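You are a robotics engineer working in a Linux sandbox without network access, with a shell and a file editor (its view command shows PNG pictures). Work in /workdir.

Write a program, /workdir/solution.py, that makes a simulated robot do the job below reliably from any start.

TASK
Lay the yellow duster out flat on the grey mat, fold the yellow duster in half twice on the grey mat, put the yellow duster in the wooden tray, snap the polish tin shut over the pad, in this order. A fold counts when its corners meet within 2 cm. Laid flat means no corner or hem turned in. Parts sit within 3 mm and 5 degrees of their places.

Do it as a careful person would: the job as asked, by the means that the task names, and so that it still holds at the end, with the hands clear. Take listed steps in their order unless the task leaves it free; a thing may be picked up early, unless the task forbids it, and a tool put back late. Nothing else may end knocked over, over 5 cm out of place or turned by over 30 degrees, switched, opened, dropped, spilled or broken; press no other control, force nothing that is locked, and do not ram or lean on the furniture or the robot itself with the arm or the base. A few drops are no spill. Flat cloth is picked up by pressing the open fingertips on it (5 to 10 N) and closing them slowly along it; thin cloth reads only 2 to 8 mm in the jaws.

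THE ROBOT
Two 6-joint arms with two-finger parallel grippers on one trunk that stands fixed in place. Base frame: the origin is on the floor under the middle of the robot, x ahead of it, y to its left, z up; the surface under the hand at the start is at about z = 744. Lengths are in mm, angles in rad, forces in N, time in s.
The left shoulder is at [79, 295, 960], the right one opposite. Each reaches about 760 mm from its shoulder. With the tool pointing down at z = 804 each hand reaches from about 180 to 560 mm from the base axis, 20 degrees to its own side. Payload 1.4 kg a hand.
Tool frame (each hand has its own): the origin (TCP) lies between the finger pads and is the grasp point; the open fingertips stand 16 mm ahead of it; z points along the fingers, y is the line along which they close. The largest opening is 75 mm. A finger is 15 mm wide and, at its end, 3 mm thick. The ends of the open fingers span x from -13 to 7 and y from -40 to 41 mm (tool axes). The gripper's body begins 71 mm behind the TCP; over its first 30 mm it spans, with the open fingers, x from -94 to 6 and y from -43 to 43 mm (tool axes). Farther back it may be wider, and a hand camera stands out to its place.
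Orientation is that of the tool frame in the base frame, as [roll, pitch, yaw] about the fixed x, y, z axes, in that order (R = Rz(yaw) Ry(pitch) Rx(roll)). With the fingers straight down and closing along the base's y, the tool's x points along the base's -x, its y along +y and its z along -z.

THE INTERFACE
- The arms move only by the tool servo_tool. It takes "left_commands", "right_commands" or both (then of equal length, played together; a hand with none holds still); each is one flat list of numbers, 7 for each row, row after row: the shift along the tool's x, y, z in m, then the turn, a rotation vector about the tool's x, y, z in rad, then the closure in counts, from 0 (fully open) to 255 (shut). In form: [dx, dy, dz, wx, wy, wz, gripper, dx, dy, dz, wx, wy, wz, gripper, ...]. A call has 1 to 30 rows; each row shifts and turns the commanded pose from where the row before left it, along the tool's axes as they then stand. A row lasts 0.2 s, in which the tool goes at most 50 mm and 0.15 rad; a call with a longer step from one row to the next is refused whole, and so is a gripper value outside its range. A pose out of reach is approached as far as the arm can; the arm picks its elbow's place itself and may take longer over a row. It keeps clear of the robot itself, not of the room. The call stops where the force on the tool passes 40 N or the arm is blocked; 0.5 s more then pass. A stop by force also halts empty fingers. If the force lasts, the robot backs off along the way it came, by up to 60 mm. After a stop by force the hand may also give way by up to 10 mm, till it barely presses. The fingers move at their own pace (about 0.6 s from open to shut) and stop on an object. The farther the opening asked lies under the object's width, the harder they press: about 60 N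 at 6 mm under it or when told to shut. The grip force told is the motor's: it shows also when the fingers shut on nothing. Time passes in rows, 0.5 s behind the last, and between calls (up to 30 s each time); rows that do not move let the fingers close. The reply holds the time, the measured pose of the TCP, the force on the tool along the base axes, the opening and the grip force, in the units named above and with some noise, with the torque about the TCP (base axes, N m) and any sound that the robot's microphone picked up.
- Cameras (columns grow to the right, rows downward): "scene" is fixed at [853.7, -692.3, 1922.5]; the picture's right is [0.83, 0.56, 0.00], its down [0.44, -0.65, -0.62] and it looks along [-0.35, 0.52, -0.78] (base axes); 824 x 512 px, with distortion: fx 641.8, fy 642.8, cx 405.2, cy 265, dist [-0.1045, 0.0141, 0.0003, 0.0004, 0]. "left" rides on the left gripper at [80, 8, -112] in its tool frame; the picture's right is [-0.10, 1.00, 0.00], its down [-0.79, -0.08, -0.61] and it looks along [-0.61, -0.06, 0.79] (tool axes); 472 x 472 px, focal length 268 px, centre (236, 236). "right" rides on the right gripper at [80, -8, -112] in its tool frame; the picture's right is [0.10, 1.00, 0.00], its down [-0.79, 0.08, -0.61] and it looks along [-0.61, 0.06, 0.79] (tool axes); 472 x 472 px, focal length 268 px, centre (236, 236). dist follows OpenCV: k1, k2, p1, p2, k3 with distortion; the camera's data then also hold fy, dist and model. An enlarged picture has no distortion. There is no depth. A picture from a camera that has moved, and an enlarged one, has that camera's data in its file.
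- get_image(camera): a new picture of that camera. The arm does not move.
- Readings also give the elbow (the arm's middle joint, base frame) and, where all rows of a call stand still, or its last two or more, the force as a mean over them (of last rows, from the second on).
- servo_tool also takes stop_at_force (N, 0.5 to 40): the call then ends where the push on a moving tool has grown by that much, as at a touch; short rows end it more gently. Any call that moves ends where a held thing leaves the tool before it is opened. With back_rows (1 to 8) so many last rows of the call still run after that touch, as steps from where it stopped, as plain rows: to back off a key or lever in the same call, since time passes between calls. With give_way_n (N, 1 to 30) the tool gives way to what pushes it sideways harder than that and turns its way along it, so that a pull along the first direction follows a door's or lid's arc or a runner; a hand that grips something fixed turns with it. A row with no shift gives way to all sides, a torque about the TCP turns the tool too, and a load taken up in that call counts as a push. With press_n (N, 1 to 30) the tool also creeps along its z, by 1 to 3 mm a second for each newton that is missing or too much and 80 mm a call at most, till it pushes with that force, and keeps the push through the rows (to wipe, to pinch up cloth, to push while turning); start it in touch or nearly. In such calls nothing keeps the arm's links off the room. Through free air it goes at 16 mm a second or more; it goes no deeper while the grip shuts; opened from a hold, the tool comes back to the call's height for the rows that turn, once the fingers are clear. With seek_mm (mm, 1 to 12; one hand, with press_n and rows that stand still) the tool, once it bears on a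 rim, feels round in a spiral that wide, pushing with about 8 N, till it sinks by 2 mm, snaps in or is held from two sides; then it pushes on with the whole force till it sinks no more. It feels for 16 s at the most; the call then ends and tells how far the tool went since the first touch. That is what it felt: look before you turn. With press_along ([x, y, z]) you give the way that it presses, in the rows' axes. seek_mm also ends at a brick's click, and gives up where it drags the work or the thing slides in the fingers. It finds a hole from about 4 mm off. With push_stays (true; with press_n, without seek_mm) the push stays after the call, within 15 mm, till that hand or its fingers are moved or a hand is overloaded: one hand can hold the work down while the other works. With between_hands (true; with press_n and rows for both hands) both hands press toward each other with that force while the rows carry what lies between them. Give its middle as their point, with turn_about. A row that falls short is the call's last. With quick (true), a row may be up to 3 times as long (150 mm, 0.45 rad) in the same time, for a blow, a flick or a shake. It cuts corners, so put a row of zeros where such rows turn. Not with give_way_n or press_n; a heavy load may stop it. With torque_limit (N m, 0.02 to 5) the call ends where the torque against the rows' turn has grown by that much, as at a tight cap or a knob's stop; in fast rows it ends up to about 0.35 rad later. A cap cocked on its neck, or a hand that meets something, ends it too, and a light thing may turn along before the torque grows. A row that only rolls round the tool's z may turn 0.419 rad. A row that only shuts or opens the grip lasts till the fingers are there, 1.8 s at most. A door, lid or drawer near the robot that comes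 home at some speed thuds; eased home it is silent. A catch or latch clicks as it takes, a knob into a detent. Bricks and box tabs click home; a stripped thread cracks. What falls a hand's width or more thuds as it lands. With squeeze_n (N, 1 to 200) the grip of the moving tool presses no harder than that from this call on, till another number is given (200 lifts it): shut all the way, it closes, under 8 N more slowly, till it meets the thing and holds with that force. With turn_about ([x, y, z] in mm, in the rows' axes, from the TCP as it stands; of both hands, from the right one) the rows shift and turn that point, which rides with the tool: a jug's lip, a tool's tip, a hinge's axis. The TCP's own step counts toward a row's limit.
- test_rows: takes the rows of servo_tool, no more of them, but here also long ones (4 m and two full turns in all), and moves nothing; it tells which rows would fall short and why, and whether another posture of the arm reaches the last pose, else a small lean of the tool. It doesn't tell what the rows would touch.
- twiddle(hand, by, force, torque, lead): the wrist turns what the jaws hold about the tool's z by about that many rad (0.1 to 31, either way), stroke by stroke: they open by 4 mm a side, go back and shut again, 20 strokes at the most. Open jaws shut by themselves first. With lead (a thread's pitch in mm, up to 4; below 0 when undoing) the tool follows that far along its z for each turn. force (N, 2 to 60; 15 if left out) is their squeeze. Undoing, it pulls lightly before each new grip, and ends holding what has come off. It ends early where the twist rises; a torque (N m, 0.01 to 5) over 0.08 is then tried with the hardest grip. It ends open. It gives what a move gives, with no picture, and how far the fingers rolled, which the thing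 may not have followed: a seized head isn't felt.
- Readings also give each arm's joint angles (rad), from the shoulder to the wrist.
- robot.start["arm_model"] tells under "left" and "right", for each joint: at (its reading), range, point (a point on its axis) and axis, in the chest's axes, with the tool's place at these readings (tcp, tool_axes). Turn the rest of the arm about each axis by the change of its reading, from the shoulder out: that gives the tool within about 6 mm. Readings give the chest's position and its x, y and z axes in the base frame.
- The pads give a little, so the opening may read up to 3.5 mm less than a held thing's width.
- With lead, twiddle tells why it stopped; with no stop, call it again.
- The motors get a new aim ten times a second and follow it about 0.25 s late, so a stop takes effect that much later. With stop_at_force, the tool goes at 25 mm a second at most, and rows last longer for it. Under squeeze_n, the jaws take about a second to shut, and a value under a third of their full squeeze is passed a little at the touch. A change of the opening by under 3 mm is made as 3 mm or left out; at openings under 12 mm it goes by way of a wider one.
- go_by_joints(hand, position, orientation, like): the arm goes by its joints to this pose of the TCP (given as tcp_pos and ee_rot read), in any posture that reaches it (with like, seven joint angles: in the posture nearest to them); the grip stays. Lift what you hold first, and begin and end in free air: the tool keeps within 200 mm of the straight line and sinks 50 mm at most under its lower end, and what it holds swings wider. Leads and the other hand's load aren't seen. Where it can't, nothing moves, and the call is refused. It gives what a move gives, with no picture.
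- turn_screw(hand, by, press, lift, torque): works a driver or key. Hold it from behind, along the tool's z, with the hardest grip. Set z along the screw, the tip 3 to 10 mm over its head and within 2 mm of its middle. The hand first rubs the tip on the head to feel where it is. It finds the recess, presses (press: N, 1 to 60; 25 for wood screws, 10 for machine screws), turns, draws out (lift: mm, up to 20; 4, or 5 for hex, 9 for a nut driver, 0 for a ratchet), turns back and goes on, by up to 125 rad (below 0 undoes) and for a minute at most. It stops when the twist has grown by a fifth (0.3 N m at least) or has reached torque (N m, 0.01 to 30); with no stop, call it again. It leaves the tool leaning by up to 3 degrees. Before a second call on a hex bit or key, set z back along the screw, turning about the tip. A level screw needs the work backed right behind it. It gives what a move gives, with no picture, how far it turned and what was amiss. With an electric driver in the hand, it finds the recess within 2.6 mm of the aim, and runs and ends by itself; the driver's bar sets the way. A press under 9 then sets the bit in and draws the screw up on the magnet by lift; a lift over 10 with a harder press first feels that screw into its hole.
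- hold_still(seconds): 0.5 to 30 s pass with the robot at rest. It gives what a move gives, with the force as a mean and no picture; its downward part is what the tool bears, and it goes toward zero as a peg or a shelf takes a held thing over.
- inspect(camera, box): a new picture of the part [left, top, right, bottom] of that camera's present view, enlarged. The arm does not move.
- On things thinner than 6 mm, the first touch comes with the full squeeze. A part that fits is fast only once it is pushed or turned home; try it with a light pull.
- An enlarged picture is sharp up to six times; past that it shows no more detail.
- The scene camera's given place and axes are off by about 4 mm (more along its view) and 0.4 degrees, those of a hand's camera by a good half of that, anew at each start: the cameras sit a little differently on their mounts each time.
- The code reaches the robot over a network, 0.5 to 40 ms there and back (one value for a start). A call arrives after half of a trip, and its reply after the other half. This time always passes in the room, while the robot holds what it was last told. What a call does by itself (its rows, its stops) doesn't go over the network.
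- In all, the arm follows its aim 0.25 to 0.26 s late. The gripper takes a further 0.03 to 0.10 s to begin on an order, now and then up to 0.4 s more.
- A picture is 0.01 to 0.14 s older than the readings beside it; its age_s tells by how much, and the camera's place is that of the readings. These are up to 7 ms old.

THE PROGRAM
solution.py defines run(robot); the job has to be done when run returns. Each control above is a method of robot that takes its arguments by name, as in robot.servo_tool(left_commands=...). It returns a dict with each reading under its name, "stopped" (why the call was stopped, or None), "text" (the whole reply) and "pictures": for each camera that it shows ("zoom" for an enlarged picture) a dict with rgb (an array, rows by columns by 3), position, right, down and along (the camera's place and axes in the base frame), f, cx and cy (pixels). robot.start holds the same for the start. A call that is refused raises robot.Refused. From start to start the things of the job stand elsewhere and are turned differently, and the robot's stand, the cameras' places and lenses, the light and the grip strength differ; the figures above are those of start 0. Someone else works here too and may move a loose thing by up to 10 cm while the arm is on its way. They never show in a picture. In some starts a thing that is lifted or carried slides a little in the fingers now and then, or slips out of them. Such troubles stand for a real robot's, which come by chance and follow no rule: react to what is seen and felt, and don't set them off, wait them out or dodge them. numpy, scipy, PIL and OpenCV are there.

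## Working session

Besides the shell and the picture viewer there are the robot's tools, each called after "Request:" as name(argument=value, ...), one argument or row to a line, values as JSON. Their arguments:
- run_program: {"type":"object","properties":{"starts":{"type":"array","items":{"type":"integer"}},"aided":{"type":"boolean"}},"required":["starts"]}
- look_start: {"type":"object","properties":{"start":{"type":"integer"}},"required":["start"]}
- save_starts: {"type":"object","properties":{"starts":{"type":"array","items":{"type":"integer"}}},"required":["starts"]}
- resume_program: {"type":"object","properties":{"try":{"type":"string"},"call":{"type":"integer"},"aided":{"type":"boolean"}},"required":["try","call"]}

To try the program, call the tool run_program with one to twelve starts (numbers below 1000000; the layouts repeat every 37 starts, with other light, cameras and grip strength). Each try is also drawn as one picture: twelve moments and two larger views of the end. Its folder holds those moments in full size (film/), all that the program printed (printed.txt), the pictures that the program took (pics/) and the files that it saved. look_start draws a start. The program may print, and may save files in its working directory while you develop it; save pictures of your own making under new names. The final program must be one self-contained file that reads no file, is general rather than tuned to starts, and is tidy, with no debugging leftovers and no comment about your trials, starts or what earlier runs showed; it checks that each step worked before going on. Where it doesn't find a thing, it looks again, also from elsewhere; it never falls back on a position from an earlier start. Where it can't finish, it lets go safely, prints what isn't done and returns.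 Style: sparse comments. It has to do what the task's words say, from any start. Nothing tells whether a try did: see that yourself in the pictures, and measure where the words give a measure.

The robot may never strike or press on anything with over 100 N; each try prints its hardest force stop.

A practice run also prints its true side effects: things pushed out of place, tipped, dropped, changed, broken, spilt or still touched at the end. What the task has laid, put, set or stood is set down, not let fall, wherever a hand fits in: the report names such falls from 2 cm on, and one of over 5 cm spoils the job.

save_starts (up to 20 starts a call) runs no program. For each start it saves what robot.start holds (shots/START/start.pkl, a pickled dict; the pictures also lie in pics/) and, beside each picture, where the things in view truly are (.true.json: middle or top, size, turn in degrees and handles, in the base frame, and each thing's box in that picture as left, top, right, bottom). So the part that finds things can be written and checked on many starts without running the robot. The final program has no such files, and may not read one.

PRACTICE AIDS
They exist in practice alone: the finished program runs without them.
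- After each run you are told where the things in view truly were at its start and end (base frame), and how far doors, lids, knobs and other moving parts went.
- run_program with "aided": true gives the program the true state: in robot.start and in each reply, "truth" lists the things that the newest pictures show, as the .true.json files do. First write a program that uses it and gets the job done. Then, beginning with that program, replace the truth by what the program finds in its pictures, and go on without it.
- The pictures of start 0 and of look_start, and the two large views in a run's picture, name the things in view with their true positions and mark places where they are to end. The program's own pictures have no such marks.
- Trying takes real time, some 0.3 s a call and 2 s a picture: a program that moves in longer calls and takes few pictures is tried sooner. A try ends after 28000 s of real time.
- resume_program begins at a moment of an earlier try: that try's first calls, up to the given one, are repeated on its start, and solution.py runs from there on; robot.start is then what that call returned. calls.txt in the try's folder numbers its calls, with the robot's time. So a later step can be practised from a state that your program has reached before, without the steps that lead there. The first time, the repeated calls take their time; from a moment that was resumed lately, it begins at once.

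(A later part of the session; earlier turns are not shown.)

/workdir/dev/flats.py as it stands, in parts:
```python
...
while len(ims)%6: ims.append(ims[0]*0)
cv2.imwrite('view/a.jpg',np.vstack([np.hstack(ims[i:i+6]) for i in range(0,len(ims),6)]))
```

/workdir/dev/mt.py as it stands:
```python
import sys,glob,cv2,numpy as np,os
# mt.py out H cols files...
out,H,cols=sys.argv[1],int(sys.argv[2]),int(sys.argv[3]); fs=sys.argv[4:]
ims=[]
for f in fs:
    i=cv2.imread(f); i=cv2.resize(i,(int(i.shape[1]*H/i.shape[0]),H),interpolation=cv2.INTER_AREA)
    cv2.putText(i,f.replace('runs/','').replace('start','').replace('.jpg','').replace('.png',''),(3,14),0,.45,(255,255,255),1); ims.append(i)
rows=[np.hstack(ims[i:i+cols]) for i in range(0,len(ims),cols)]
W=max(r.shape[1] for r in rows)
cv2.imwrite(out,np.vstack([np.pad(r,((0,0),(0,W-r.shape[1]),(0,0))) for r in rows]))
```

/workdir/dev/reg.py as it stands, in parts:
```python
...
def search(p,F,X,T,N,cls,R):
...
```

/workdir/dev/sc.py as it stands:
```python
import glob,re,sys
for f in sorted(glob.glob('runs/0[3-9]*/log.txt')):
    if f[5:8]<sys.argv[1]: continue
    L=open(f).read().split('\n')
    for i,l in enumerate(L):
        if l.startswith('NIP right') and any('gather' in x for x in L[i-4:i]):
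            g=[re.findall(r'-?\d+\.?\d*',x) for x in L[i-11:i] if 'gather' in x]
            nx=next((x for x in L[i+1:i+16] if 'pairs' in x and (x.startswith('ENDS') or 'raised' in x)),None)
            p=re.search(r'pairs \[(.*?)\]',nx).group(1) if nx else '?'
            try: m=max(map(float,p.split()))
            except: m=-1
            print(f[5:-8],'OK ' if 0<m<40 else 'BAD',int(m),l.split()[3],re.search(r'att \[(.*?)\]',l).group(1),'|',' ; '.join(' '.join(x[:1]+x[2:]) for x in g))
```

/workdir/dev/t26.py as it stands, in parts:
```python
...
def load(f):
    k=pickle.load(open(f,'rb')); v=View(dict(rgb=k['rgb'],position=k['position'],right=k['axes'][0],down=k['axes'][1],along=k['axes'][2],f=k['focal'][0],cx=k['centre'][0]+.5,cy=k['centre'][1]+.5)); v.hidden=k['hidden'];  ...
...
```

Request:
run_program(
  starts=[6,7,12,13,14,15,17,20,21,24,25,26],
  aided=true,
)

```text
start 6: the program ran to its end; ended at 385 s after 319 calls; force stops 0; side effects: none; picture: runs/052_start6/film.png
truly, at the start (base frame, mm): yellow duster middle [355.0, -70.0, 769.0], its own corners [[299.0, -60.0, 746.0], [288.0, -158.0, 750.0], [370.0, -104.0, 786.0], [417.0, 26.0, 745.0]], 28% lying open; grey mat top [495.0, -175.0, 744.0], turned -90.0 degrees; wooden tray top [510.0, 220.0, 746.0], turned -90.0 degrees; polish tin middle [324.0, 197.0, 763.0], turned -79.0 degrees; round pad middle [289.0, 118.0, 748.0], turned -22.0 degrees; polish tin lid middle [301.0, 309.0, 746.0], turned 44.0 degrees; wooden tray middle [510.0, 220.0, 755.0], turned -90.0 degrees
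truly, at the end (base frame, mm): yellow duster middle [412.0, -60.0, 748.0], its own corners [[509.0, -124.0, 746.0], [505.0, -130.0, 746.0], [503.0, -122.0, 760.0], [505.0, -125.0, 764.0]], 26% lying open; grey mat top [495.0, -175.0, 744.0], turned -90.0 degrees; wooden tray top [510.0, 220.0, 746.0], turned -90.0 degrees; polish tin middle [324.0, 196.0, 763.0], turned -78.0 degrees; polish tin lid middle [324.0, 196.0, 781.0], turned 44.0 degrees; wooden tray middle [510.0, 220.0, 755.0], turned -90.0 degrees; left chest side middle [495.0, -555.0, 813.0], turned -90.0 degrees; chest cover board middle [345.0, -615.0, 757.0], turned -90.0 degrees; chest partition middle [495.0, -615.0, 796.0], turned -90.0 degrees

start 7: the program ran to its end; ended at 402 s after 356 calls; force stops 0; side effects: none; picture: runs/052_start7/film.png
truly, at the start (base frame, mm): yellow duster middle [485.0, -1.0, 767.0], its own corners [[450.0, 29.0, 746.0], [403.0, -73.0, 754.0], [529.0, -3.0, 782.0], [588.0, 117.0, 747.0]], 27% lying open; grey mat top [595.0, -225.0, 744.0], turned -90.0 degrees; wooden tray top [610.0, 170.0, 746.0], turned -90.0 degrees; polish tin middle [400.0, 179.0, 763.0], turned -145.0 degrees; round pad middle [438.0, 97.0, 748.0], turned -66.0 degrees; polish tin lid middle [451.0, 355.0, 746.0], turned 40.0 degrees; wooden tray middle [610.0, 170.0, 755.0], turned -90.0 degrees
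truly, at the end (base frame, mm): yellow duster middle [474.0, -201.0, 748.0], its own corners [[555.0, -25.0, 746.0], [560.0, -366.0, 745.0], [552.0, -383.0, 745.0], [552.0, -93.0, 745.0]], 49% lying open; grey mat top [595.0, -225.0, 744.0], turned -90.0 degrees; wooden tray top [610.0, 170.0, 746.0], turned -90.0 degrees; polish tin middle [400.0, 179.0, 763.0], turned -145.0 degrees; polish tin lid middle [400.0, 179.0, 781.0], turned 40.0 degrees; wooden tray middle [610.0, 170.0, 755.0], turned -90.0 degrees

start 12: the program ran to its end; ended at 387 s after 353 calls; force stops 0; side effects: none; picture: runs/052_start12/film.png
truly, at the start (base frame, mm): yellow duster middle [373.0, 12.0, 766.0], its own corners [[332.0, 39.0, 748.0], [299.0, -71.0, 749.0], [400.0, 20.0, 791.0], [434.0, 146.0, 747.0]], 27% lying open; grey mat top [545.0, -125.0, 744.0], turned -90.0 degrees; wooden tray top [560.0, 270.0, 746.0], turned -90.0 degrees; polish tin middle [380.0, 240.0, 763.0], turned -18.0 degrees; round pad middle [374.0, 149.0, 748.0], turned 169.0 degrees; polish tin lid middle [360.0, 451.0, 746.0], turned -23.0 degrees; wooden tray middle [560.0, 270.0, 755.0], turned -90.0 degrees
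truly, at the end (base frame, mm): yellow duster middle [432.0, -170.0, 747.0], its own corners [[537.0, -329.0, 745.0], [504.0, -355.0, 746.0], [513.0, -14.0, 745.0], [509.0, 17.0, 746.0]], 52% lying open; grey mat top [545.0, -125.0, 744.0], turned -90.0 degrees; wooden tray top [560.0, 270.0, 746.0], turned -90.0 degrees; polish tin middle [379.0, 239.0, 763.0], turned -19.0 degrees; polish tin lid middle [379.0, 239.0, 781.0], turned -23.0 degrees; left chest side middle [545.0, -505.0, 813.0], turned -90.0 degrees; wooden tray middle [560.0, 270.0, 755.0], turned -90.0 degrees; chest cover board middle [395.0, -565.0, 757.0], turned -90.0 degrees; chest partition middle [545.0, -565.0, 796.0], turned -90.0 degrees

start 13: the program ran to its end; ended at 713 s after 606 calls; force stops 0; side effects: none; picture: runs/052_start13/film.png
truly, at the start (base frame, mm): yellow duster middle [332.0, -67.0, 765.0], its own corners [[287.0, -56.0, 746.0], [285.0, -159.0, 754.0], [331.0, -87.0, 787.0], [389.0, 58.0, 749.0]], 23% lying open; grey mat top [495.0, -175.0, 744.0], turned -90.0 degrees; wooden tray top [510.0, 220.0, 746.0], turned -90.0 degrees; polish tin middle [313.0, 135.0, 763.0], turned 178.0 degrees; round pad middle [333.0, 217.0, 748.0], turned 2.0 degrees; polish tin lid middle [323.0, 361.0, 746.0], turned 143.0 degrees; wooden tray middle [510.0, 220.0, 755.0], turned -90.0 degrees
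truly, at the end (base frame, mm): yellow duster middle [402.0, -180.0, 748.0], its own corners [[476.0, -367.0, 748.0], [502.0, -334.0, 745.0], [468.0, 13.0, 755.0], [462.0, -14.0, 745.0]], 51% lying open; grey mat top [495.0, -175.0, 744.0], turned -90.0 degrees; wooden tray top [510.0, 220.0, 746.0], turned -90.0 degrees; polish tin middle [313.0, 135.0, 763.0], turned 178.0 degrees; polish tin lid middle [313.0, 135.0, 781.0], turned 144.0 degrees; wooden tray middle [510.0, 220.0, 755.0], turned -90.0 degrees; left chest side middle [495.0, -555.0, 813.0], turned -90.0 degrees; chest cover board middle [345.0, -615.0, 757.0], turned -90.0 degrees; chest partition middle [495.0, -615.0, 796.0], turned -90.0 degrees

start 14: the program ran to its end; ended at 526 s after 436 calls; force stops 0; side effects: none; picture: runs/052_start14/film.png
truly, at the start (base frame, mm): yellow duster middle [453.0, -35.0, 764.0], its own corners [[420.0, -17.0, 745.0], [412.0, -129.0, 745.0], [472.0, -33.0, 783.0], [498.0, 99.0, 778.0]], 27% lying open; grey mat top [545.0, -175.0, 744.0], turned -90.0 degrees; wooden tray top [560.0, 220.0, 746.0], turned -90.0 degrees; polish tin middle [304.0, 206.0, 763.0], turned 117.0 degrees; round pad middle [401.0, 184.0, 748.0], turned 178.0 degrees; polish tin lid middle [383.0, 308.0, 746.0], turned -122.0 degrees; wooden tray middle [560.0, 220.0, 755.0], turned -90.0 degrees
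truly, at the end (base frame, mm): yellow duster middle [561.0, 217.0, 750.0], its own corners [[651.0, 131.0, 748.0], [645.0, 137.0, 748.0], [637.0, 124.0, 751.0], [645.0, 153.0, 766.0]], 26% lying open; grey mat top [545.0, -175.0, 744.0], turned -90.0 degrees; wooden tray top [560.0, 220.0, 746.0], turned -90.0 degrees; polish tin middle [303.0, 204.0, 763.0], turned 117.0 degrees; polish tin lid middle [303.0, 204.0, 781.0], turned -123.0 degrees; wooden tray middle [560.0, 220.0, 755.0], turned -90.0 degrees; left chest side middle [545.0, -555.0, 813.0], turned -90.0 degrees; chest cover board middle [395.0, -615.0, 757.0], turned -90.0 degrees; chest partition middle [545.0, -615.0, 796.0], turned -90.0 degrees

start 15: the program ran to its end; ended at 599 s after 460 calls; force stops 0; side effects: wax tin is still touched; picture: runs/052_start15/film.png
truly, at the start (base frame, mm): yellow duster middle [360.0, 55.0, 767.0], its own corners [[322.0, 95.0, 747.0], [271.0, 5.0, 756.0], [354.0, 44.0, 780.0], [456.0, 149.0, 754.0]], 23% lying open; grey mat top [495.0, -125.0, 744.0], turned -90.0 degrees; wooden tray top [510.0, 270.0, 746.0], turned -90.0 degrees; polish tin middle [332.0, 205.0, 763.0], turned 170.0 degrees; round pad middle [455.0, 428.0, 748.0], turned -88.0 degrees; polish tin lid middle [314.0, 307.0, 746.0], turned 12.0 degrees; wooden tray middle [510.0, 270.0, 755.0], turned -90.0 degrees
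truly, at the end (base frame, mm): yellow duster middle [495.0, 240.0, 751.0], its own corners [[565.0, 158.0, 751.0], [558.0, 157.0, 754.0], [566.0, 165.0, 774.0], [563.0, 158.0, 747.0]], 24% lying open; grey mat top [495.0, -125.0, 744.0], turned -90.0 degrees; wooden tray top [510.0, 270.0, 746.0], turned -90.0 degrees; polish tin middle [324.0, 333.0, 1022.0], turned -104.0 degrees; round pad middle [316.0, 333.0, 1032.0], turned 13.0 degrees; polish tin lid middle [314.0, 307.0, 746.0], turned 12.0 degrees; left chest side middle [495.0, -505.0, 813.0], turned -90.0 degrees; wooden tray middle [510.0, 270.0, 755.0], turned -90.0 degrees; chest cover board middle [345.0, -565.0, 757.0], turned -90.0 degrees; chest partition middle [495.0, -565.0, 796.0], turned -90.0 degrees; right chest side middle [495.0, -625.0, 813.0], turned -90.0 degrees; board holder middle [520.0, -565.0, 751.0], turned -90.0 degrees; chest backboard middle [576.0, -565.0, 789.0], turned -90.0 degrees
<run_path>.Setback: the pad is not where it was

start 17: the program ran to its end; ended at 417 s after 357 calls; force stops 0; side effects: none; picture: runs/052_start17/film.png
truly, at the start (base frame, mm): yellow duster middle [503.0, -49.0, 766.0], its own corners [[458.0, -30.0, 751.0], [432.0, -128.0, 751.0], [531.0, -44.0, 797.0], [556.0, 50.0, 793.0]], 25% lying open; grey mat top [545.0, -225.0, 744.0], turned -90.0 degrees; wooden tray top [560.0, 170.0, 746.0], turned -90.0 degrees; polish tin middle [353.0, 156.0, 763.0], turned -9.0 degrees; round pad middle [377.0, 73.0, 748.0], turned 104.0 degrees; polish tin lid middle [358.0, 268.0, 746.0], turned -46.0 degrees; wooden tray middle [560.0, 170.0, 755.0], turned -90.0 degrees
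truly, at the end (base frame, mm): yellow duster middle [566.0, 173.0, 750.0], its own corners [[643.0, 78.0, 752.0], [647.0, 102.0, 747.0], [648.0, 101.0, 748.0], [659.0, 80.0, 750.0]], 27% lying open; grey mat top [545.0, -225.0, 744.0], turned -90.0 degrees; wooden tray top [561.0, 170.0, 746.0], turned -90.0 degrees; polish tin middle [352.0, 156.0, 763.0], turned -9.0 degrees; round pad middle [352.0, 154.0, 774.0], turned 101.0 degrees; polish tin lid middle [352.0, 156.0, 781.0], turned -47.0 degrees; wooden tray middle [561.0, 170.0, 755.0], turned -90.0 degrees; left chest side middle [545.0, -605.0, 813.0], turned -90.0 degrees

start 20: the program ran to its end; ended at 526 s after 436 calls; force stops 0; side effects: none; picture: runs/052_start20/film.png
truly, at the start (base frame, mm): yellow duster middle [470.0, -59.0, 767.0], its own corners [[424.0, -22.0, 745.0], [384.0, -123.0, 755.0], [502.0, -67.0, 781.0], [561.0, 50.0, 745.0]], 24% lying open; grey mat top [545.0, -175.0, 744.0], turned -90.0 degrees; wooden tray top [560.0, 220.0, 746.0], turned -90.0 degrees; polish tin middle [532.0, 394.0, 763.0], turned -3.0 degrees; round pad middle [389.0, 133.0, 748.0], turned 97.0 degrees; polish tin lid middle [340.0, 243.0, 746.0], turned 115.0 degrees; wooden tray middle [560.0, 220.0, 755.0], turned -90.0 degrees
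truly, at the end (base frame, mm): yellow duster middle [543.0, 198.0, 750.0], its own corners [[611.0, 114.0, 767.0], [606.0, 107.0, 747.0], [610.0, 108.0, 748.0], [595.0, 108.0, 772.0]], 25% lying open; grey mat top [545.0, -175.0, 744.0], turned -90.0 degrees; wooden tray top [560.0, 220.0, 746.0], turned -90.0 degrees; polish tin middle [532.0, 393.0, 763.0], turned -3.0 degrees; polish tin lid middle [532.0, 393.0, 781.0], turned 115.0 degrees; left chest side middle [545.0, -555.0, 813.0], turned -90.0 degrees; wooden tray middle [560.0, 220.0, 755.0], turned -90.0 degrees; chest cover board middle [395.0, -615.0, 757.0], turned -90.0 degrees; chest partition middle [545.0, -615.0, 796.0], turned -90.0 degrees

start 21: the program ran to its end; ended at 453 s after 391 calls; force stops 0; side effects: none; picture: runs/052_start21/film.png
truly, at the start (base frame, mm): yellow duster middle [374.0, 13.0, 767.0], its own corners [[329.0, 23.0, 745.0], [314.0, -76.0, 748.0], [419.0, 27.0, 798.0], [423.0, 131.0, 741.0]], 26% lying open; grey mat top [545.0, -175.0, 744.0], turned -90.0 degrees; wooden tray top [560.0, 220.0, 746.0], turned -90.0 degrees; polish tin middle [365.0, 267.0, 763.0], turned -64.0 degrees; round pad middle [337.0, 172.0, 748.0], turned 126.0 degrees; polish tin lid middle [398.0, 404.0, 746.0], turned 60.0 degrees; wooden tray middle [560.0, 220.0, 755.0], turned -90.0 degrees
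truly, at the end (base frame, mm): yellow duster middle [556.0, 226.0, 750.0], its own corners [[638.0, 138.0, 748.0], [636.0, 138.0, 747.0], [648.0, 156.0, 752.0], [643.0, 141.0, 756.0]], 27% lying open; grey mat top [545.0, -175.0, 744.0], turned -90.0 degrees; wooden tray top [560.0, 220.0, 746.0], turned -90.0 degrees; polish tin lid middle [366.0, 269.0, 781.0], turned 60.0 degrees; left chest side middle [545.0, -555.0, 813.0], turned -90.0 degrees; wooden tray middle [560.0, 220.0, 755.0], turned -90.0 degrees; chest cover board middle [395.0, -615.0, 757.0], turned -90.0 degrees; chest partition middle [545.0, -615.0, 796.0], turned -90.0 degrees

start 24: the program ran to its end; ended at 457 s after 388 calls; force stops 0; side effects: none; picture: runs/052_start24/film.png
truly, at the start (base frame, mm): yellow duster middle [396.0, 46.0, 768.0], its own corners [[365.0, 82.0, 745.0], [295.0, -5.0, 747.0], [381.0, 26.0, 794.0], [545.0, 107.0, 774.0]], 25% lying open; grey mat top [495.0, -175.0, 744.0], turned -90.0 degrees; wooden tray top [510.0, 220.0, 746.0], turned -90.0 degrees; polish tin middle [291.0, 237.0, 763.0], turned -133.0 degrees; round pad middle [296.0, 136.0, 748.0], turned 146.0 degrees; polish tin lid middle [387.0, 416.0, 746.0], turned -40.0 degrees; wooden tray middle [510.0, 220.0, 755.0], turned -90.0 degrees
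truly, at the end (base frame, mm): yellow duster middle [502.0, 221.0, 751.0], its own corners [[575.0, 116.0, 747.0], [579.0, 135.0, 753.0], [577.0, 136.0, 747.0], [581.0, 136.0, 749.0]], 26% lying open; grey mat top [495.0, -175.0, 744.0], turned -90.0 degrees; wooden tray top [510.0, 220.0, 746.0], turned -90.0 degrees; polish tin middle [290.0, 237.0, 763.0], turned -134.0 degrees; polish tin lid middle [290.0, 237.0, 781.0], turned -40.0 degrees; left chest side middle [495.0, -555.0, 813.0], turned -90.0 degrees; wooden tray middle [510.0, 220.0, 755.0], turned -90.0 degrees; chest cover board middle [345.0, -615.0, 757.0], turned -90.0 degrees; chest partition middle [495.0, -615.0, 796.0], turned -90.0 degrees

start 25: the program ran to its end; ended at 496 s after 411 calls; force stops 0; side effects: none; picture: runs/052_start25/film.png
truly, at the start (base frame, mm): yellow duster middle [385.0, 90.0, 764.0], its own corners [[349.0, 135.0, 747.0], [288.0, 33.0, 744.0], [391.0, 74.0, 791.0], [496.0, 189.0, 758.0]], 26% lying open; grey mat top [545.0, -125.0, 744.0], turned -90.0 degrees; wooden tray top [560.0, 270.0, 746.0], turned -90.0 degrees; polish tin middle [388.0, 268.0, 763.0], turned -94.0 degrees; round pad middle [371.0, 198.0, 748.0], turned -109.0 degrees; polish tin lid middle [367.0, 383.0, 746.0], turned -111.0 degrees; wooden tray middle [560.0, 270.0, 755.0], turned -90.0 degrees
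truly, at the end (base frame, mm): yellow duster middle [564.0, 248.0, 750.0], its own corners [[645.0, 158.0, 756.0], [642.0, 160.0, 753.0], [643.0, 158.0, 747.0], [643.0, 174.0, 752.0]], 26% lying open; grey mat top [545.0, -125.0, 744.0], turned -90.0 degrees; wooden tray top [560.0, 270.0, 746.0], turned -90.0 degrees; polish tin middle [388.0, 268.0, 763.0], turned -94.0 degrees; polish tin lid middle [388.0, 268.0, 781.0], turned -111.0 degrees; left chest side middle [545.0, -505.0, 813.0], turned -90.0 degrees; wooden tray middle [560.0, 270.0, 755.0], turned -90.0 degrees; chest cover board middle [395.0, -565.0, 757.0], turned -90.0 degrees; chest partition middle [545.0, -565.0, 796.0], turned -90.0 degrees

start 26: the program ran to its end; ended at 888 s after 691 calls; force stops 0; side effects: wax cloth is still touched; picture: runs/052_start26/film.png
truly, at the start (base frame, mm): yellow duster middle [328.0, 50.0, 761.0], its own corners [[310.0, 84.0, 745.0], [230.0, 6.0, 739.0], [372.0, 40.0, 781.0], [452.0, 144.0, 748.0]], 29% lying open; grey mat top [495.0, -125.0, 744.0], turned -90.0 degrees; wooden tray top [510.0, 270.0, 746.0], turned -90.0 degrees; polish tin middle [312.0, 246.0, 763.0], turned -43.0 degrees; round pad middle [291.0, 327.0, 748.0], turned 4.0 degrees; polish tin lid middle [311.0, 431.0, 746.0], turned -23.0 degrees; wooden tray middle [510.0, 270.0, 755.0], turned -90.0 degrees
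truly, at the end (base frame, mm): yellow duster middle [529.0, -118.0, 749.0], its own corners [[472.0, -113.0, 770.0], [648.0, -171.0, 754.0], [645.0, -172.0, 745.0], [626.0, -178.0, 745.0]], 26% lying open; grey mat top [495.0, -125.0, 744.0], turned -90.0 degrees; wooden tray top [510.0, 270.0, 746.0], turned -90.0 degrees; polish tin middle [312.0, 246.0, 763.0], turned -43.0 degrees; polish tin lid middle [311.0, 431.0, 746.0], turned -23.0 degrees; wooden tray middle [510.0, 270.0, 755.0], turned -90.0 degrees; left chest side middle [495.0, -505.0, 813.0], turned -90.0 degrees; chest cover board middle [345.0, -565.0, 757.0], turned -90.0 degrees; chest partition middle [495.0, -565.0, 796.0], turned -90.0 degrees; right chest side middle [495.0, -625.0, 813.0], turned -90.0 degrees; board holder middle [520.0, -565.0, 751.0], turned -90.0 degrees; chest backboard middle [576.0, -565.0, 789.0], turned -90.0 degrees
<run_path>.Watchdog
```

```bash
cd /workdir; cat > dev/sm.py <<'E'
import sys,re,glob,numpy as np
run=sys.argv[1]
for s in sys.argv[2:] or sorted((d.split('start')[1] for d in glob.glob(f'runs/{run}_start*')),key=int):
    o=[]
    for l in open(f'runs/{run}_start{s}/log.txt'):
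        w=l.split()
        if not w: continue
        m=re.search(r'TRUE (\[\[.*?\]\]) pairs (\[.*?\]) all (\d+)',l)
        if w[0]=='VARIANT': o.append(w[1]+w[2])
        elif w[0]=='TRAILED': o.append('t%d'%float(w[1])+('>' if float(w[2])>0 else ''))
        elif w[0]=='LAY': o.append('OUT' if w[1]=='out' else 'p')
        elif w[0]=='FETCH': o.append('F'+w[2][0])
        elif w[0]=='FLAT': o.append('FLAT'+(str((np.array(eval(m.group(1)))[:,2]-744).tolist()).replace(' ','') if m else ''))
        elif w[0]=='STRIP': o.append('strip'+(str(sorted(set(np.array(m.group(2)[1:-1].split(),float).astype(int).tolist()))) if m else '')+'/d%d'%float(re.search(r'dent (\S+)',l).group(1)))
        elif w[0] in('PACK','STOWED'): o.append(w[0]+':'+(m.group(3) if m else '')+'/d%d'%float(re.search(r'dent (\S+)',l).group(1)))
        elif w[0]=='TRIM': o.append('\n     '+w[1][0]+w[2]+' '+l[l.index('['):l.index('TRUE') if m else -1].replace(', ',',')+(m.group(3) if m else ''))
        elif w[0]=='PEEK' and w[3]=='raised': o.append('peel'+w[5])
        elif w[0] in('SETBACK','FAULT','GAVE'): o.append('!'+' '.join(w[1:])[:38])
    print('==',s,' '.join(o))
E
python3 dev/sm.py 052
```

```text
== 6 force14 p t152 OUT !the duster is out of reach OUT !the duster is out of reach p t251> OUT FLAT[1,1,1,4] strip[6]/d5 peel0.00 !the arm was stopped on its way !UP the arm was stopped on its way
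== 7 force8 FF p t99> p t150 p t224> OUT FLAT[1,1,1,1] strip[8, 11]/d9 peel0.16 peel0.38 peel0.10 !the fingers do not catch both layers !UP the fingers do not catch both layer
== 12 force14 FF p t87 p t255 OUT FLAT[1,1,1,10] strip[3, 12]/d7 peel0.36 peel0.09 peel0.43 !the fingers do not catch both layers !UP the fingers do not catch both layer
== 13 force14 FF p t158 p t249 OUT OUT p t237 OUT FLAT[2,1,8,2] strip[22, 34]/d26 !the first fold is not neat peel0.40 peel0.40 peel0.37 !the fingers do not catch both layers !UP the fingers do not catch both layer
== 14 force14 FF p t158 FT p t228 OUT FLAT[7,2,1,8] strip[10, 24]/d5 peel0.00 
     r0 [5,14,-1] [11,5,-3] [1,25,16] 30 nudge2 
     r1 [5,14,-1] [11,5,-3] [1,25,16] 30 nudge2 
     r2 [5,14,-1] [11,5,-3] [1,25,16] 30 PACK:30/d10 STOWED:34/d12 !the arm cannot look there !UP the arm cannot look there !the lid is not in the fingers
== 15 force14 FF p t192 p t194 p t263 OUT FLAT[1,4,1,6] strip[4, 8]/d11 peel0.00 
     r0 [1,0,2] [-4,-1,3] [-1,5,6] 8 nudge5 
     r1 [1,0,2] [-3,0,3] [-1,6,6] 9 nudge2 
     r2 [1,0,2] [-3,0,3] [-1,6,6] 9 PACK:9/d5 STOWED:24/d6 
     l0 [1,0,1] [-6,2,6] [4,22,10] 24 nudge5 
     l1 [2,0,4] [-5,0,7] [3,10,22] 24 nudge5 
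     l2 [2,0,4] [-5,-1,7] [3,7,27] 28 !the tin is not where it was !the pad is not where it was !the pad is not where it was !the pad is not where it was !the pad is not where it was
== 17 force14 FF p t304 OUT FLAT[1,4,1,7] strip[8, 28]/d18 !the first fold is not neat peel0.00 
     r0 [2,-8,0] [18,-19,1] [-4,-35,1] 35 nudge2 
     r1 [2,-8,0] [18,-19,1] [-4,-35,1] 35 nudge2 
     r2 [2,-8,0] [18,-19,1] [-4,-35,1] 35 PACK:35/d18 !the second fold is not neat STOWED:25/d20 !the arm cannot look there !UP the arm cannot look there
== 20 force8 FF p t128 p t186 OUT FLAT[2,1,1,2] strip[2, 4]/d6 peel0.02 
     r0 [5,9,1] [5,0,12] [5,15,12] 20 nudge5 
     r1 [5,9,1] [6,0,12] [2,11,15] 19 nudge5 
     r2 [5,9,1] [6,-1,11] [2,9,15] 18 PACK:18/d6 STOWED:29/d11 
     l0 [5,6,1] [4,2,12] [15,22,11] 29 nudge5 
     l1 [3,1,1] [-2,1,20] [7,12,15] 20 nudge5 
     l2 [4,1,1] [-11,1,25] [5,7,20] 28 !the tin is not under the pad
== 21 force14 FF p t288 p t210 OUT FLAT[1,1,1,5] strip[2, 7]/d9 peel0.01 
     r0 [3,-2,1] [5,0,7] [1,4,7] 9 nudge5 
     r1 [3,-2,1] [5,0,8] [1,4,7] 9 nudge2 
     r2 [3,-2,1] [5,0,8] [1,4,7] 9 PACK:9/d8 STOWED:22/d5 !the arm cannot look there !UP the arm cannot look there
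== 24 force14 FF p t258 p t236 OUT FLAT[9,2,1,1] strip[6, 14]/d9 peel0.00 
     r0 [6,2,2] [4,-17,0] [5,-7,5] 19 PACK:19/d6 STOWED:21/d9 
     l0 [4,0,2] [-2,-20,0] [2,-1,6] 21 !the lid does not go onto the tin
== 25 force14 FF p t75 p t299 OUT FLAT[2,9,1,1] strip[3, 15]/d3 peel0.68 peel0.05 
     r0 [1,6,5] [1,-3,7] [-9,8,7] 15 nudge5 
     r1 [1,6,5] [2,-3,8] [0,8,8] 11 nudge5 
     r2 [1,6,5] [2,-3,8] [0,8,8] 11 PACK:11/d5 STOWED:22/d6 
     l0 [0,4,6] [3,0,9] [2,21,5] 22 nudge2 
     l1 [0,4,6] [3,0,9] [2,21,5] 22 nudge5 
     l2 [-1,2,6] [2,0,9] [0,16,5] 17
== 26 force14 FF p t77 FT p t206 OUT OUT p t229 OUT OUT FLAT[3,4,12,1] strip[8, 14]/d5 peel0.00 
     r0 [18,5,-1] [22,6,8] [-166,114,22] 217 nudge2 
     r1 [18,5,-1] [22,5,8] [-155,91,18] 197 nudge5 
     r2 [19,6,0] [22,7,9] [-151,65,27] 183 PACK:183/d13 !the second fold is not neat
```

```bash
cd /workdir; for s in 14 15 20 25; do echo == $s; grep -E "^(TRIM|GLIMPSE|   nudge|VARIANT nudge)" runs/052_start$s/log.txt | sed -e 's/pairs.*//' | cut -c1-190; done; cat > dev/gl.py <<'E'
import sys,glob,pickle,cv2,numpy as np
# gl.py RUN view-index H cols starts
run,k,H,N=sys.argv[1],int(sys.argv[2]),int(sys.argv[3]),int(sys.argv[4]); ims=[]
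for s in sys.argv[5:]:
    for f in sorted(glob.glob(f'runs/{run}_start{s}/g*.pkl'),key=lambda f:int(f.split('/g')[-1][:-4])):
        g=pickle.load(open(f,'rb')); im=g['views'][k]['rgb'][...,::-1]; sc=H/max(im.shape[:2]); im=cv2.resize(im,None,fx=sc,fy=sc,interpolation=cv2.INTER_AREA)
        c=np.zeros((H,H,3),np.uint8); c[:im.shape[0],:im.shape[1]]=im[:H,:H]; L=g['L']
        cv2.putText(c,f"{s} {g['hand'][0]} "+str((L[1:]-L[0]).round().astype(int).tolist()).replace(' ',''),(3,14),0,.42,(255,255,255),1); ims.append(c)
ims+=[np.zeros_like(ims[0])]*(-len(ims)%N)
cv2.imwrite('view/a.jpg',np.vstack([np.hstack(ims[i:i+N]) for i in range(0,len(ims),N)]))
E
python3 dev/gl.py 052 1 320 6 15 20 25 14 17
```

```text
== 14
GLIMPSE right 1.35 0 0.4
TRIM right 0 [5, 14, -1] [11, 5, -3] [1, 25, 16] TRUE [[549, -135, 745], [543, -126, 747], [538, -140, 748], [539, -115, 764]] 
VARIANT nudge 2
   nudge [ 0.6 18.1] [ -1.3 -17.5  -8. ] [ 1.4  0.7 -0.8]
   nudge [ 0.6 18.1] [  3.8 -17.   -8.2] [-1.1 -0.2  0.2]
GLIMPSE right 1.35 0 0.4
TRIM right 1 [5, 14, -1] [11, 5, -3] [1, 25, 16] TRUE [[549, -135, 745], [543, -126, 747], [538, -140, 748], [539, -115, 764]] 
VARIANT nudge 2
   nudge [ 0.6 18.1] [ -0.1 -17.6  -6.2] [ 2.6  0.8 -0.6]
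GLIMPSE right 1.35 0 0.4
TRIM right 2 [5, 14, -1] [11, 5, -3] [1, 25, 16] TRUE [[549, -135, 745], [543, -126, 747], [538, -140, 748], [539, -115, 764]] 
== 15
GLIMPSE right 2.1 0 0.25
TRIM right 0 [1, 0, 2] [-4, -1, 3] [-1, 5, 6] TRUE [[505, -137, 747], [500, -138, 748], [503, -132, 751], [504, -137, 745]] 
VARIANT nudge 5
   nudge [-0.9  5.1] [ 1.4 -2.4  0.1] [0.7 1.5 4.6]
   nudge [-0.9  5.1] [ 1.4 -2.8 -0. ] [1.3 1.3 6.1]
GLIMPSE right 2.1 0 0.25
TRIM right 1 [1, 0, 2] [-3, 0, 3] [-1, 6, 6] TRUE [[505, -137, 747], [501, -137, 748], [503, -131, 751], [504, -137, 745]] 
VARIANT nudge 2
   nudge [-0.7  6.1] [ 1.6 -4.9 -3.4] [-0.9  0.8  0.4]
GLIMPSE right 2.1 0 0.25
TRIM right 2 [1, 0, 2] [-3, 0, 3] [-1, 6, 6] TRUE [[505, -137, 747], [501, -137, 748], [503, -131, 751], [504, -137, 745]] 
GLIMPSE left 0.9 0 0.55
TRIM left 0 [1, 0, 1] [-6, 2, 6] [4, 22, 10] TRUE [[568, 160, 748], [561, 162, 753], [571, 182, 757], [567, 160, 747]] 
VARIANT nudge 5
   nudge [ 0.5 22.3] [ -3.6 -16.5   0. ] [-2.8  1.3  3.7]
   nudge [ 0.5 22.3] [ -4.1 -21.1  -0.1] [-1.6  2.6  5.5]
GLIMPSE left 0.9 0 0.55
TRIM left 1 [2, 0, 4] [-5, 0, 7] [3, 10, 22] TRUE [[566, 158, 751], [559, 158, 754], [567, 168, 769], [564, 158, 747]] 
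VARIANT nudge 5
   nudge [ 0.6 10.2] [-1.1 -5.5 -0.1] [0.2 1.  4.4]
   nudge [ 0.6 10.2] [-1.8 -8.4 -0. ] [-0.6  1.3  4.3]
GLIMPSE left 0.9 0 0.55
TRIM left 2 [2, 0, 4] [-5, -1, 7] [3, 7, 27] TRUE [[565, 158, 751], [558, 157, 754], [566, 165, 774], [563, 158, 747]] 
== 20
GLIMPSE right 1.8 0 0.25
TRIM right 0 [5, 9, 1] [5, 0, 12] [5, 15, 12] TRUE [[526, -124, 757], [521, -139, 745], [526, -130, 746], [526, -139, 757]] 
VARIANT nudge 5
   nudge [ 3.  10.4] [ 0.7 -3.5 -0.2] [3.1 2.7 7.6]
   nudge [ 3.  10.4] [-0.6 -6.4  0.1] [2.3 2.4 6.2]
   nudge [ 3.  10.4] [ -1.8 -10.3   0.2] [2.5 3.6 6.5]
GLIMPSE right 1.8 0 0.25
TRIM right 1 [5, 9, 1] [6, 0, 12] [2, 11, 15] TRUE [[520, -134, 760], [518, -145, 745], [523, -136, 746], [524, -145, 757]] 
VARIANT nudge 5
   nudge [-0.2  6.5] [ 0.6 -2.3  0.1] [2.1 1.1 7.3]
   nudge [-0.2  6.5] [ 0.7 -3.4  0.3] [2.  3.5 6.2]
   nudge [-0.2  6.5] [ 0.9 -4.1  0.2] [2.8 4.3 4.3]
GLIMPSE right 1.8 0 0.25
TRIM right 2 [5, 9, 1] [6, -1, 11] [2, 9, 15] TRUE [[520, -136, 760], [518, -145, 745], [523, -136, 746], [524, -146, 756]] 
GLIMPSE left -0.3 0.7 0.55
TRIM left 0 [5, 6, 1] [4, 2, 12] [15, 22, 11] TRUE [[629, 140, 758], [614, 118, 747], [619, 124, 748], [618, 120, 759]] 
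VARIANT nudge 5
   nudge [10.3 20.3] [ -5.1 -13.8   0.2] [2.6 0.8 6.1]
   nudge [10.3 20.3] [ -9.6 -19.8   0.3] [2.8 2.3 5.1]
   nudge [10.3 20.3] [-10.3 -19.9   0. ] [2.6 0.6 5.4]
GLIMPSE left -0.3 0.7 0.55
TRIM left 1 [3, 1, 1] [-2, 1, 20] [7, 12, 15] TRUE [[613, 119, 762], [606, 107, 747], [609, 108, 748], [604, 108, 767]] 
VARIANT nudge 5
   nudge [ 4.2 12. ] [-1.7 -4.9  0. ] [2.5 1.4 5. ]
   nudge [ 4.2 12. ] [ -3.6 -10.8   0.4] [2.8 2.8 5.5]
GLIMPSE left -0.3 0.7 0.55
TRIM left 2 [4, 1, 1] [-11, 1, 25] [5, 7, 20] TRUE [[611, 114, 767], [606, 107, 747], [610, 108, 748], [595, 108, 772]] 
== 25
GLIMPSE right 2.1 0 0.25
TRIM right 0 [1, 6, 5] [1, -3, 7] [-9, 8, 7] TRUE [[521, -145, 752], [521, -136, 750], [520, -142, 745], [511, -134, 752]] 
VARIANT nudge 5
   nudge [-9.5  5. ] [ 2.1 -2.9 -0.6] [-3.8  1.2  3.5]
   nudge [-9.5  5. ] [ 6.8 -4.6 -0.4] [-4.1 -0.1  4.7]
   nudge [-9.5  5. ] [ 7.9 -5.2 -0.9] [-4.6 -0.3  5.9]
GLIMPSE right 2.1 0 0.25
TRIM right 1 [1, 6, 5] [2, -3, 8] [0, 8, 8] TRUE [[522, -145, 753], [521, -136, 750], [520, -142, 745], [520, -134, 753]] 
VARIANT nudge 5
   nudge [-0.5  5. ] [ 1.5 -2.8  0.3] [2.4 1.7 6.7]
GLIMPSE right 2.1 0 0.25
TRIM right 2 [1, 6, 5] [2, -3, 8] [0, 8, 8] TRUE [[522, -145, 753], [521, -136, 750], [520, -142, 745], [520, -134, 753]] 
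GLIMPSE left -0.15 0.7 0.55
TRIM left 0 [0, 4, 6] [3, 0, 9] [2, 21, 5] TRUE [[645, 172, 756], [642, 176, 753], [642, 172, 747], [644, 193, 752]] 
VARIANT nudge 2
   nudge [ 1.7 19. ] [ -2.3 -19.3  -3.5] [-3.3  1.3  0. ]
GLIMPSE left -0.15 0.7 0.55
TRIM left 1 [0, 4, 6] [3, 0, 9] [2, 21, 5] TRUE [[645, 172, 756], [642, 176, 753], [642, 172, 747], [644, 193, 752]] 
VARIANT nudge 5
   nudge [ 1.7 19. ] [  2.  -13.7   0.6] [2.1 1.9 6.7]
   nudge [ 1.7 19. ] [  0.5 -18.5   0.8] [2.5 1.2 4.9]
   nudge [ 1.7 19. ] [ -0.3 -19.6   0.7] [2.5 1.2 6. ]
GLIMPSE left -0.15 0.7 0.55
TRIM left 2 [-1, 2, 6] [2, 0, 9] [0, 16, 5] TRUE [[645, 158, 756], [642, 160, 753], [643, 158, 747], [643, 174, 752]] 
```

View /workdir/view/a.jpg

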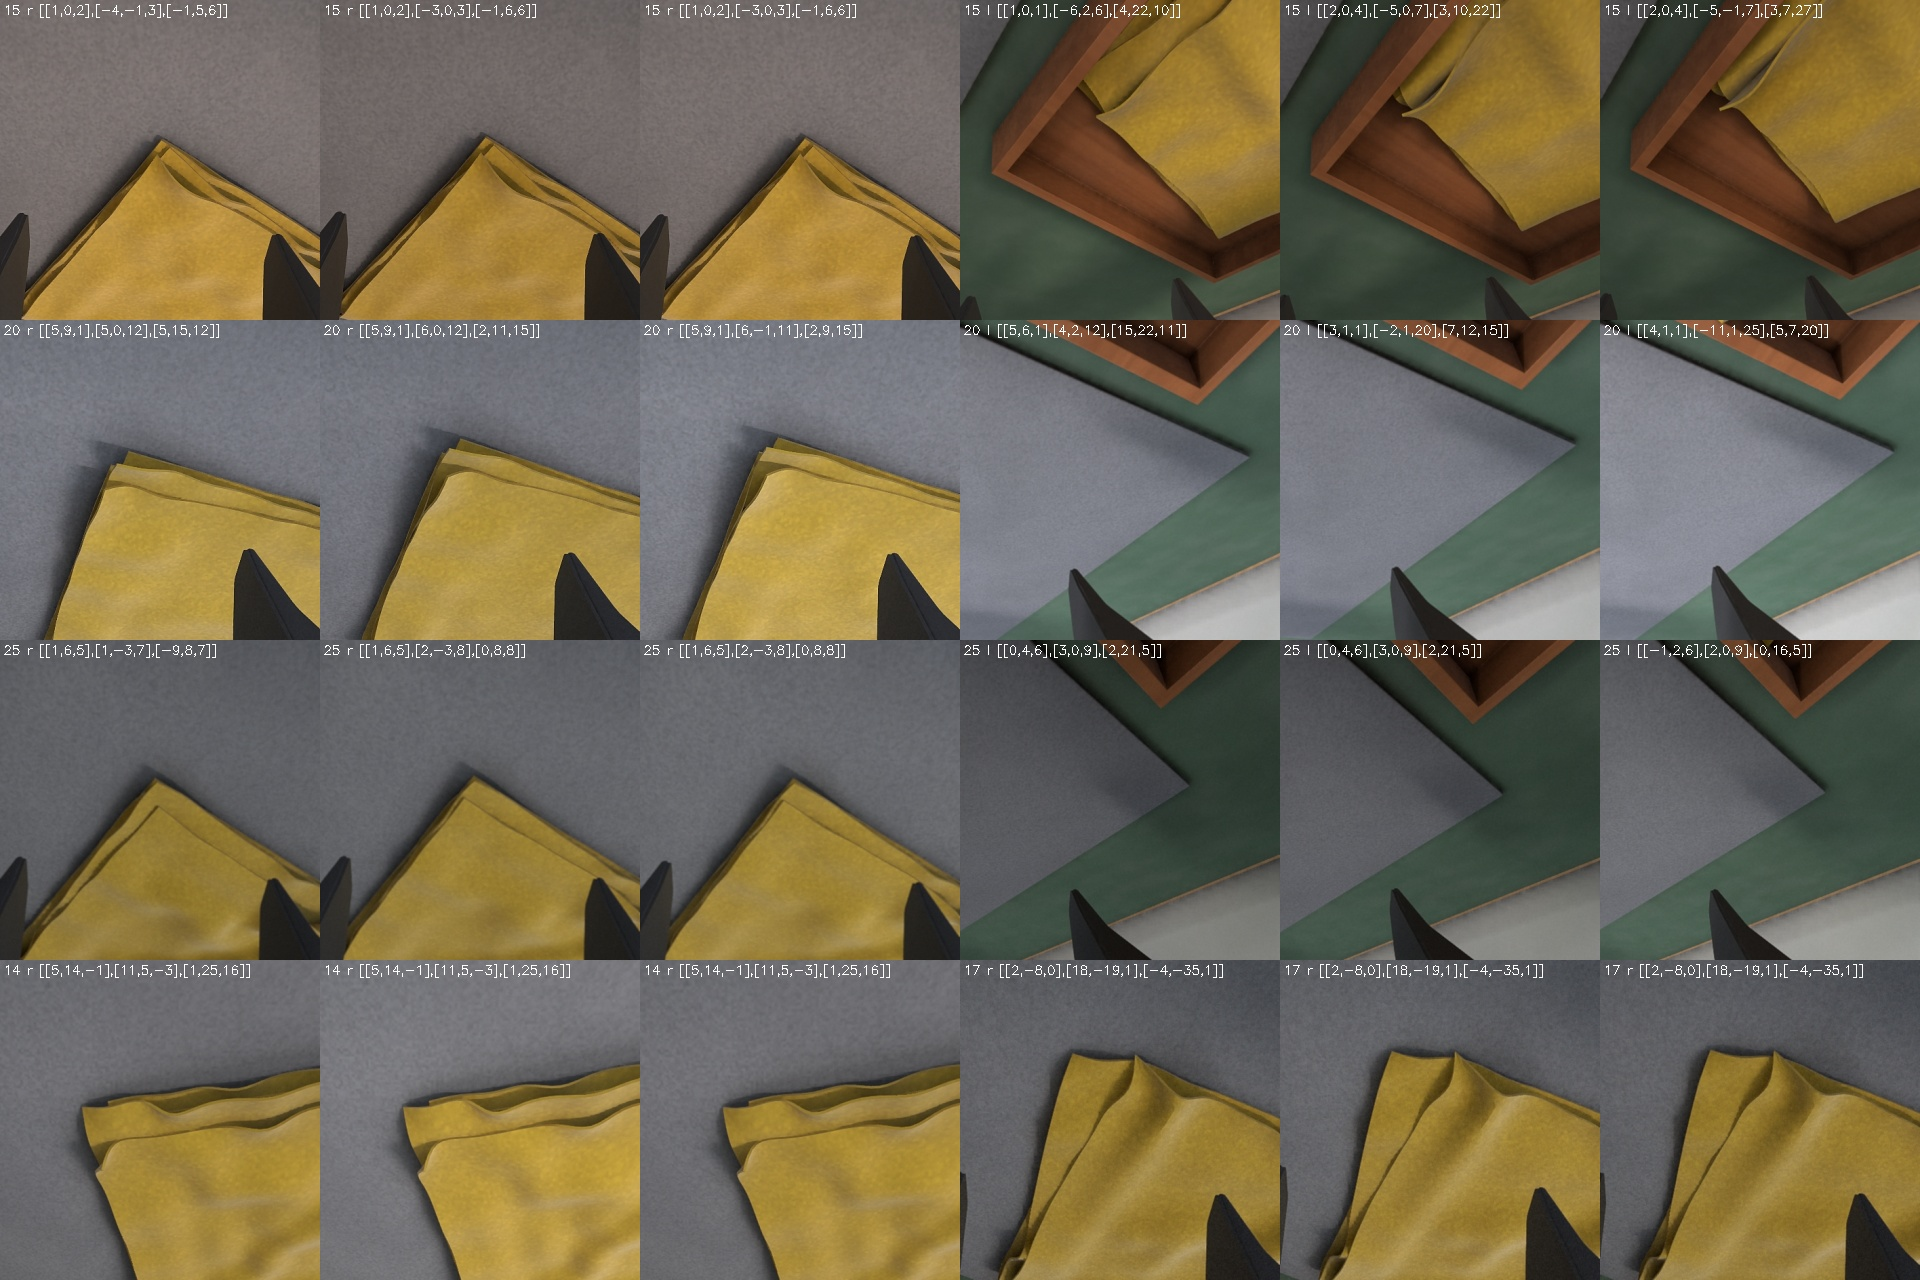

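```bash
cd /workdir; python3 dev/sc.py 052 | cut -c1-170; F=""; for s in 7 12 13; do for n in $(grep -E "^PEEK [0-9]+ right (nip|raised)" runs/052_start$s/log.txt | cut -d' ' -f2); do F="$F runs/052_start$s/pr$n.jpg"; done; done; python3 dev/mt.py view/a.jpg 310 6 $F; grep -n -B14 "SETBACK the arm was stopped" runs/052_start6/log.txt | cut -c1-220
```

```text
052_start12 BAD 102 5.0  1.2 -8.5  7.8 | 29.9 0.42 3.03 -1.19 ; 21.6 0.81 3.82 -1.0 ; 12.6 8.91 4.8 -1.0 ; 12.6 9.45 4.75 -0.43
052_start12 BAD 43 6.1  1.2 -8.5  7.8 | 30.2 1.08 0.8 -0.61 ; 21.2 2.1 1.41 -0.43 ; 12.6 4.76 3.8 0.25 ; 6.1 -0.85 6.27 0.11
052_start12 BAD 89 6.8   1.6 -11.4   7.8 | 30.6 0.08 2.72 -0.86 ; 21.2 1.43 4.0 -1.01 ; 12.2 2.54 5.83 -1.07 ; 6.8 -1.01 8.54 -1.07
052_start13 BAD 92 5.1  0.5 -2.8 10.9 | 29.9 -0.47 3.19 -1.12 ; 22.1 -0.13 4.87 -0.15 ; 10.9 2.55 6.72 -0.93 ; 5.1 0.87 9.56 -0.25
052_start13 BAD 90 6.2  0.5 -2.8 10.9 | 30.2 -0.55 2.75 -1.0 ; 21.4 -1.51 4.47 -0.8 ; 11.5 2.9 6.74 -1.11 ; 6.2 1.18 9.36 -1.18
052_start13 BAD 91 6.2  0.5 -2.8 10.9 | 30.6 -0.59 3.2 -0.52 ; 21.6 -0.96 4.43 -0.15 ; 11.8 1.63 6.23 -1.01 ; 6.2 1.31 8.76 -1.17
052_start14 OK  25 2.3  1.1 -8.5  7.3 | 30.4 -0.39 2.1 -1.03 ; 22.1 0.76 3.63 -0.57 ; 13.3 5.5 5.15 -0.64 ; 2.3 -0.21 8.88 -0.39
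052_start15 OK  15 3.4  0.4 -2.8  7.7 | 30.7 0.59 2.46 -0.85 ; 19.5 0.68 3.89 -0.82 ; 13.0 0.44 6.84 -0.66 ; 3.4 -1.97 10.48 -0.85
052_start17 OK  17 6.2  1.6 -8.5 10.5 | 30.4 0.34 2.18 -0.99 ; 20.3 1.14 3.89 -1.02 ; 11.4 3.46 6.14 -0.61 ; 6.2 -0.39 9.15 -0.83
052_start20 OK  11 4.4  1.  -8.5  6.9 | 30.0 2.63 3.04 -1.1 ; 21.2 -1.17 4.17 -0.93 ; 12.4 0.25 7.34 -0.98 ; 4.4 -4.6 10.84 -0.96
052_start21 OK  15 6.4  1.2 -8.5  7.9 | 30.4 0.23 3.42 -0.85 ; 22.0 0.6 4.43 -0.99 ; 11.6 3.41 6.67 -1.01 ; 6.1 2.11 9.37 -1.37
052_start24 OK  17 4.8  0.5 -2.8 10.7 | 29.9 0.11 2.8 -1.0 ; 20.7 1.27 4.54 -0.36 ; 13.1 4.58 5.77 0.32 ; 4.6 5.03 7.75 -0.88
052_start25 BAD 83 1.8  1.3 -8.5  8.8 | 30.4 0.08 2.64 -0.93 ; 20.0 0.08 4.15 -0.9 ; 11.7 8.05 5.65 -0.06 ; 1.8 5.08 7.48 -2.33
052_start25 OK  15 3.4  1.3 -8.5  8.8 | 30.2 1.33 3.29 -1.05 ; 21.8 2.14 4.41 -0.89 ; 12.2 1.17 6.75 -1.2 ; 3.4 -3.88 10.92 -1.33
052_start26 OK  18 5.1  0.7 -5.7  6.6 | 30.3 0.63 2.8 -0.92 ; 21.9 0.51 3.86 -1.0 ; 13.4 4.48 5.91 -0.78 ; 4.9 -2.01 9.54 -0.14
052_start6 OK  9 3.6  0.4 -2.8  8.4 | 29.4 0.34 2.86 -0.91 ; 21.0 1.17 4.58 -0.44 ; 12.8 1.59 6.46 -0.31 ; 3.6 -2.18 9.77 -0.74
052_start7 OK  8 3.2   2.1 -17.1   7.  | 30.6 0.11 3.04 -0.96 ; 19.8 1.28 4.73 -0.74 ; 12.0 -0.44 6.99 -0.78 ; 3.2 -0.93 9.45 -0.43
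052_start7 BAD 94 2.3   2.4 -19.9   7.  | 30.4 0.43 2.64 -1.2 ; 20.5 1.48 4.39 -1.3 ; 13.1 1.87 6.08 -1.0 ; 2.3 -4.13 10.13 0.15
052_start7 BAD 57 3.2   2.4 -19.9   7.  | 30.4 0.7 2.57 -1.28 ; 20.0 0.41 3.16 -1.17 ; 11.5 1.97 6.67 0.12 ; 3.2 -1.48 8.84 -1.6
307-  #237 servo_tool t=293.6 w=646 6  l[342, -150, 781] F[0, 1, 0] g21.6
308-  #238 servo_tool t=294.5 w=649 2  l[311, -115, 845] F[0, -1, -1] g21.6
309-  #239 servo_tool t=300.0 w=665 25  l[443, 39, 855] F[0, 0, 0] g1.3
310-  sighted left 15 [0. 0. 0.] [0. 0. 0.]
311-VIEW 36 #240 t=300 A=0.20 corners [[509, -124, 746], [505, -131, 747], [499, -103, 767], [498, -103, 765]] open 0.25 top 775.0
312-PIN -14.27 135.43
313-  #241 servo_tool t=301.7 w=671 4  l[447, 10, 781] F[0, 0, 0] g1.3
314-  #242 servo_tool t=303.2 w=676 5 {'press_n': 8} l[448, 10, 765] F[-1, 0, 3] g1.3
315-  #243 servo_tool t=304.8 w=682 5 {'press_n': 8} l[447, 10, 763] F[1, -1, 8] g1.1
316-  #244 servo_tool t=306.3 w=688 5 {'press_n': 22, 'push_stays': True} l[446, 9, 760] F[1, 1, 20] g1.1
317-  #245 servo_tool t=308.0 w=695 6  r[484, -156, 773] F[1, 0, 0] g15.5
318-  #246 servo_tool t=310.2 w=702 8  r[484, -85, 817] F[-2, 0, 1] g3.8 right hand out of reach, approached as far as the arm can: row 6 (row 6: the arm would meet the other arm; short by 4.0 mm and 0.017 rad)
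319-  #247 servo_tool t=310.9 w=705 3  r[484, -85, 816] F[-2, 0, 1] g3.8 right hand out of reach, approached as far as the arm can: row 1 (row 1: the arm would meet the other arm; short by 4.0 mm and 0.035 rad)
320-  #248 servo_tool t=311.6 w=707 3  r[484, -85, 816] F[-1, -1, 0] g3.8 right hand out of reach, approached as far as the arm can: row 1 (row 1: the arm would meet the other arm; short by 4.0 mm and 0.035 rad)
321:SETBACK the arm was stopped on its way
```

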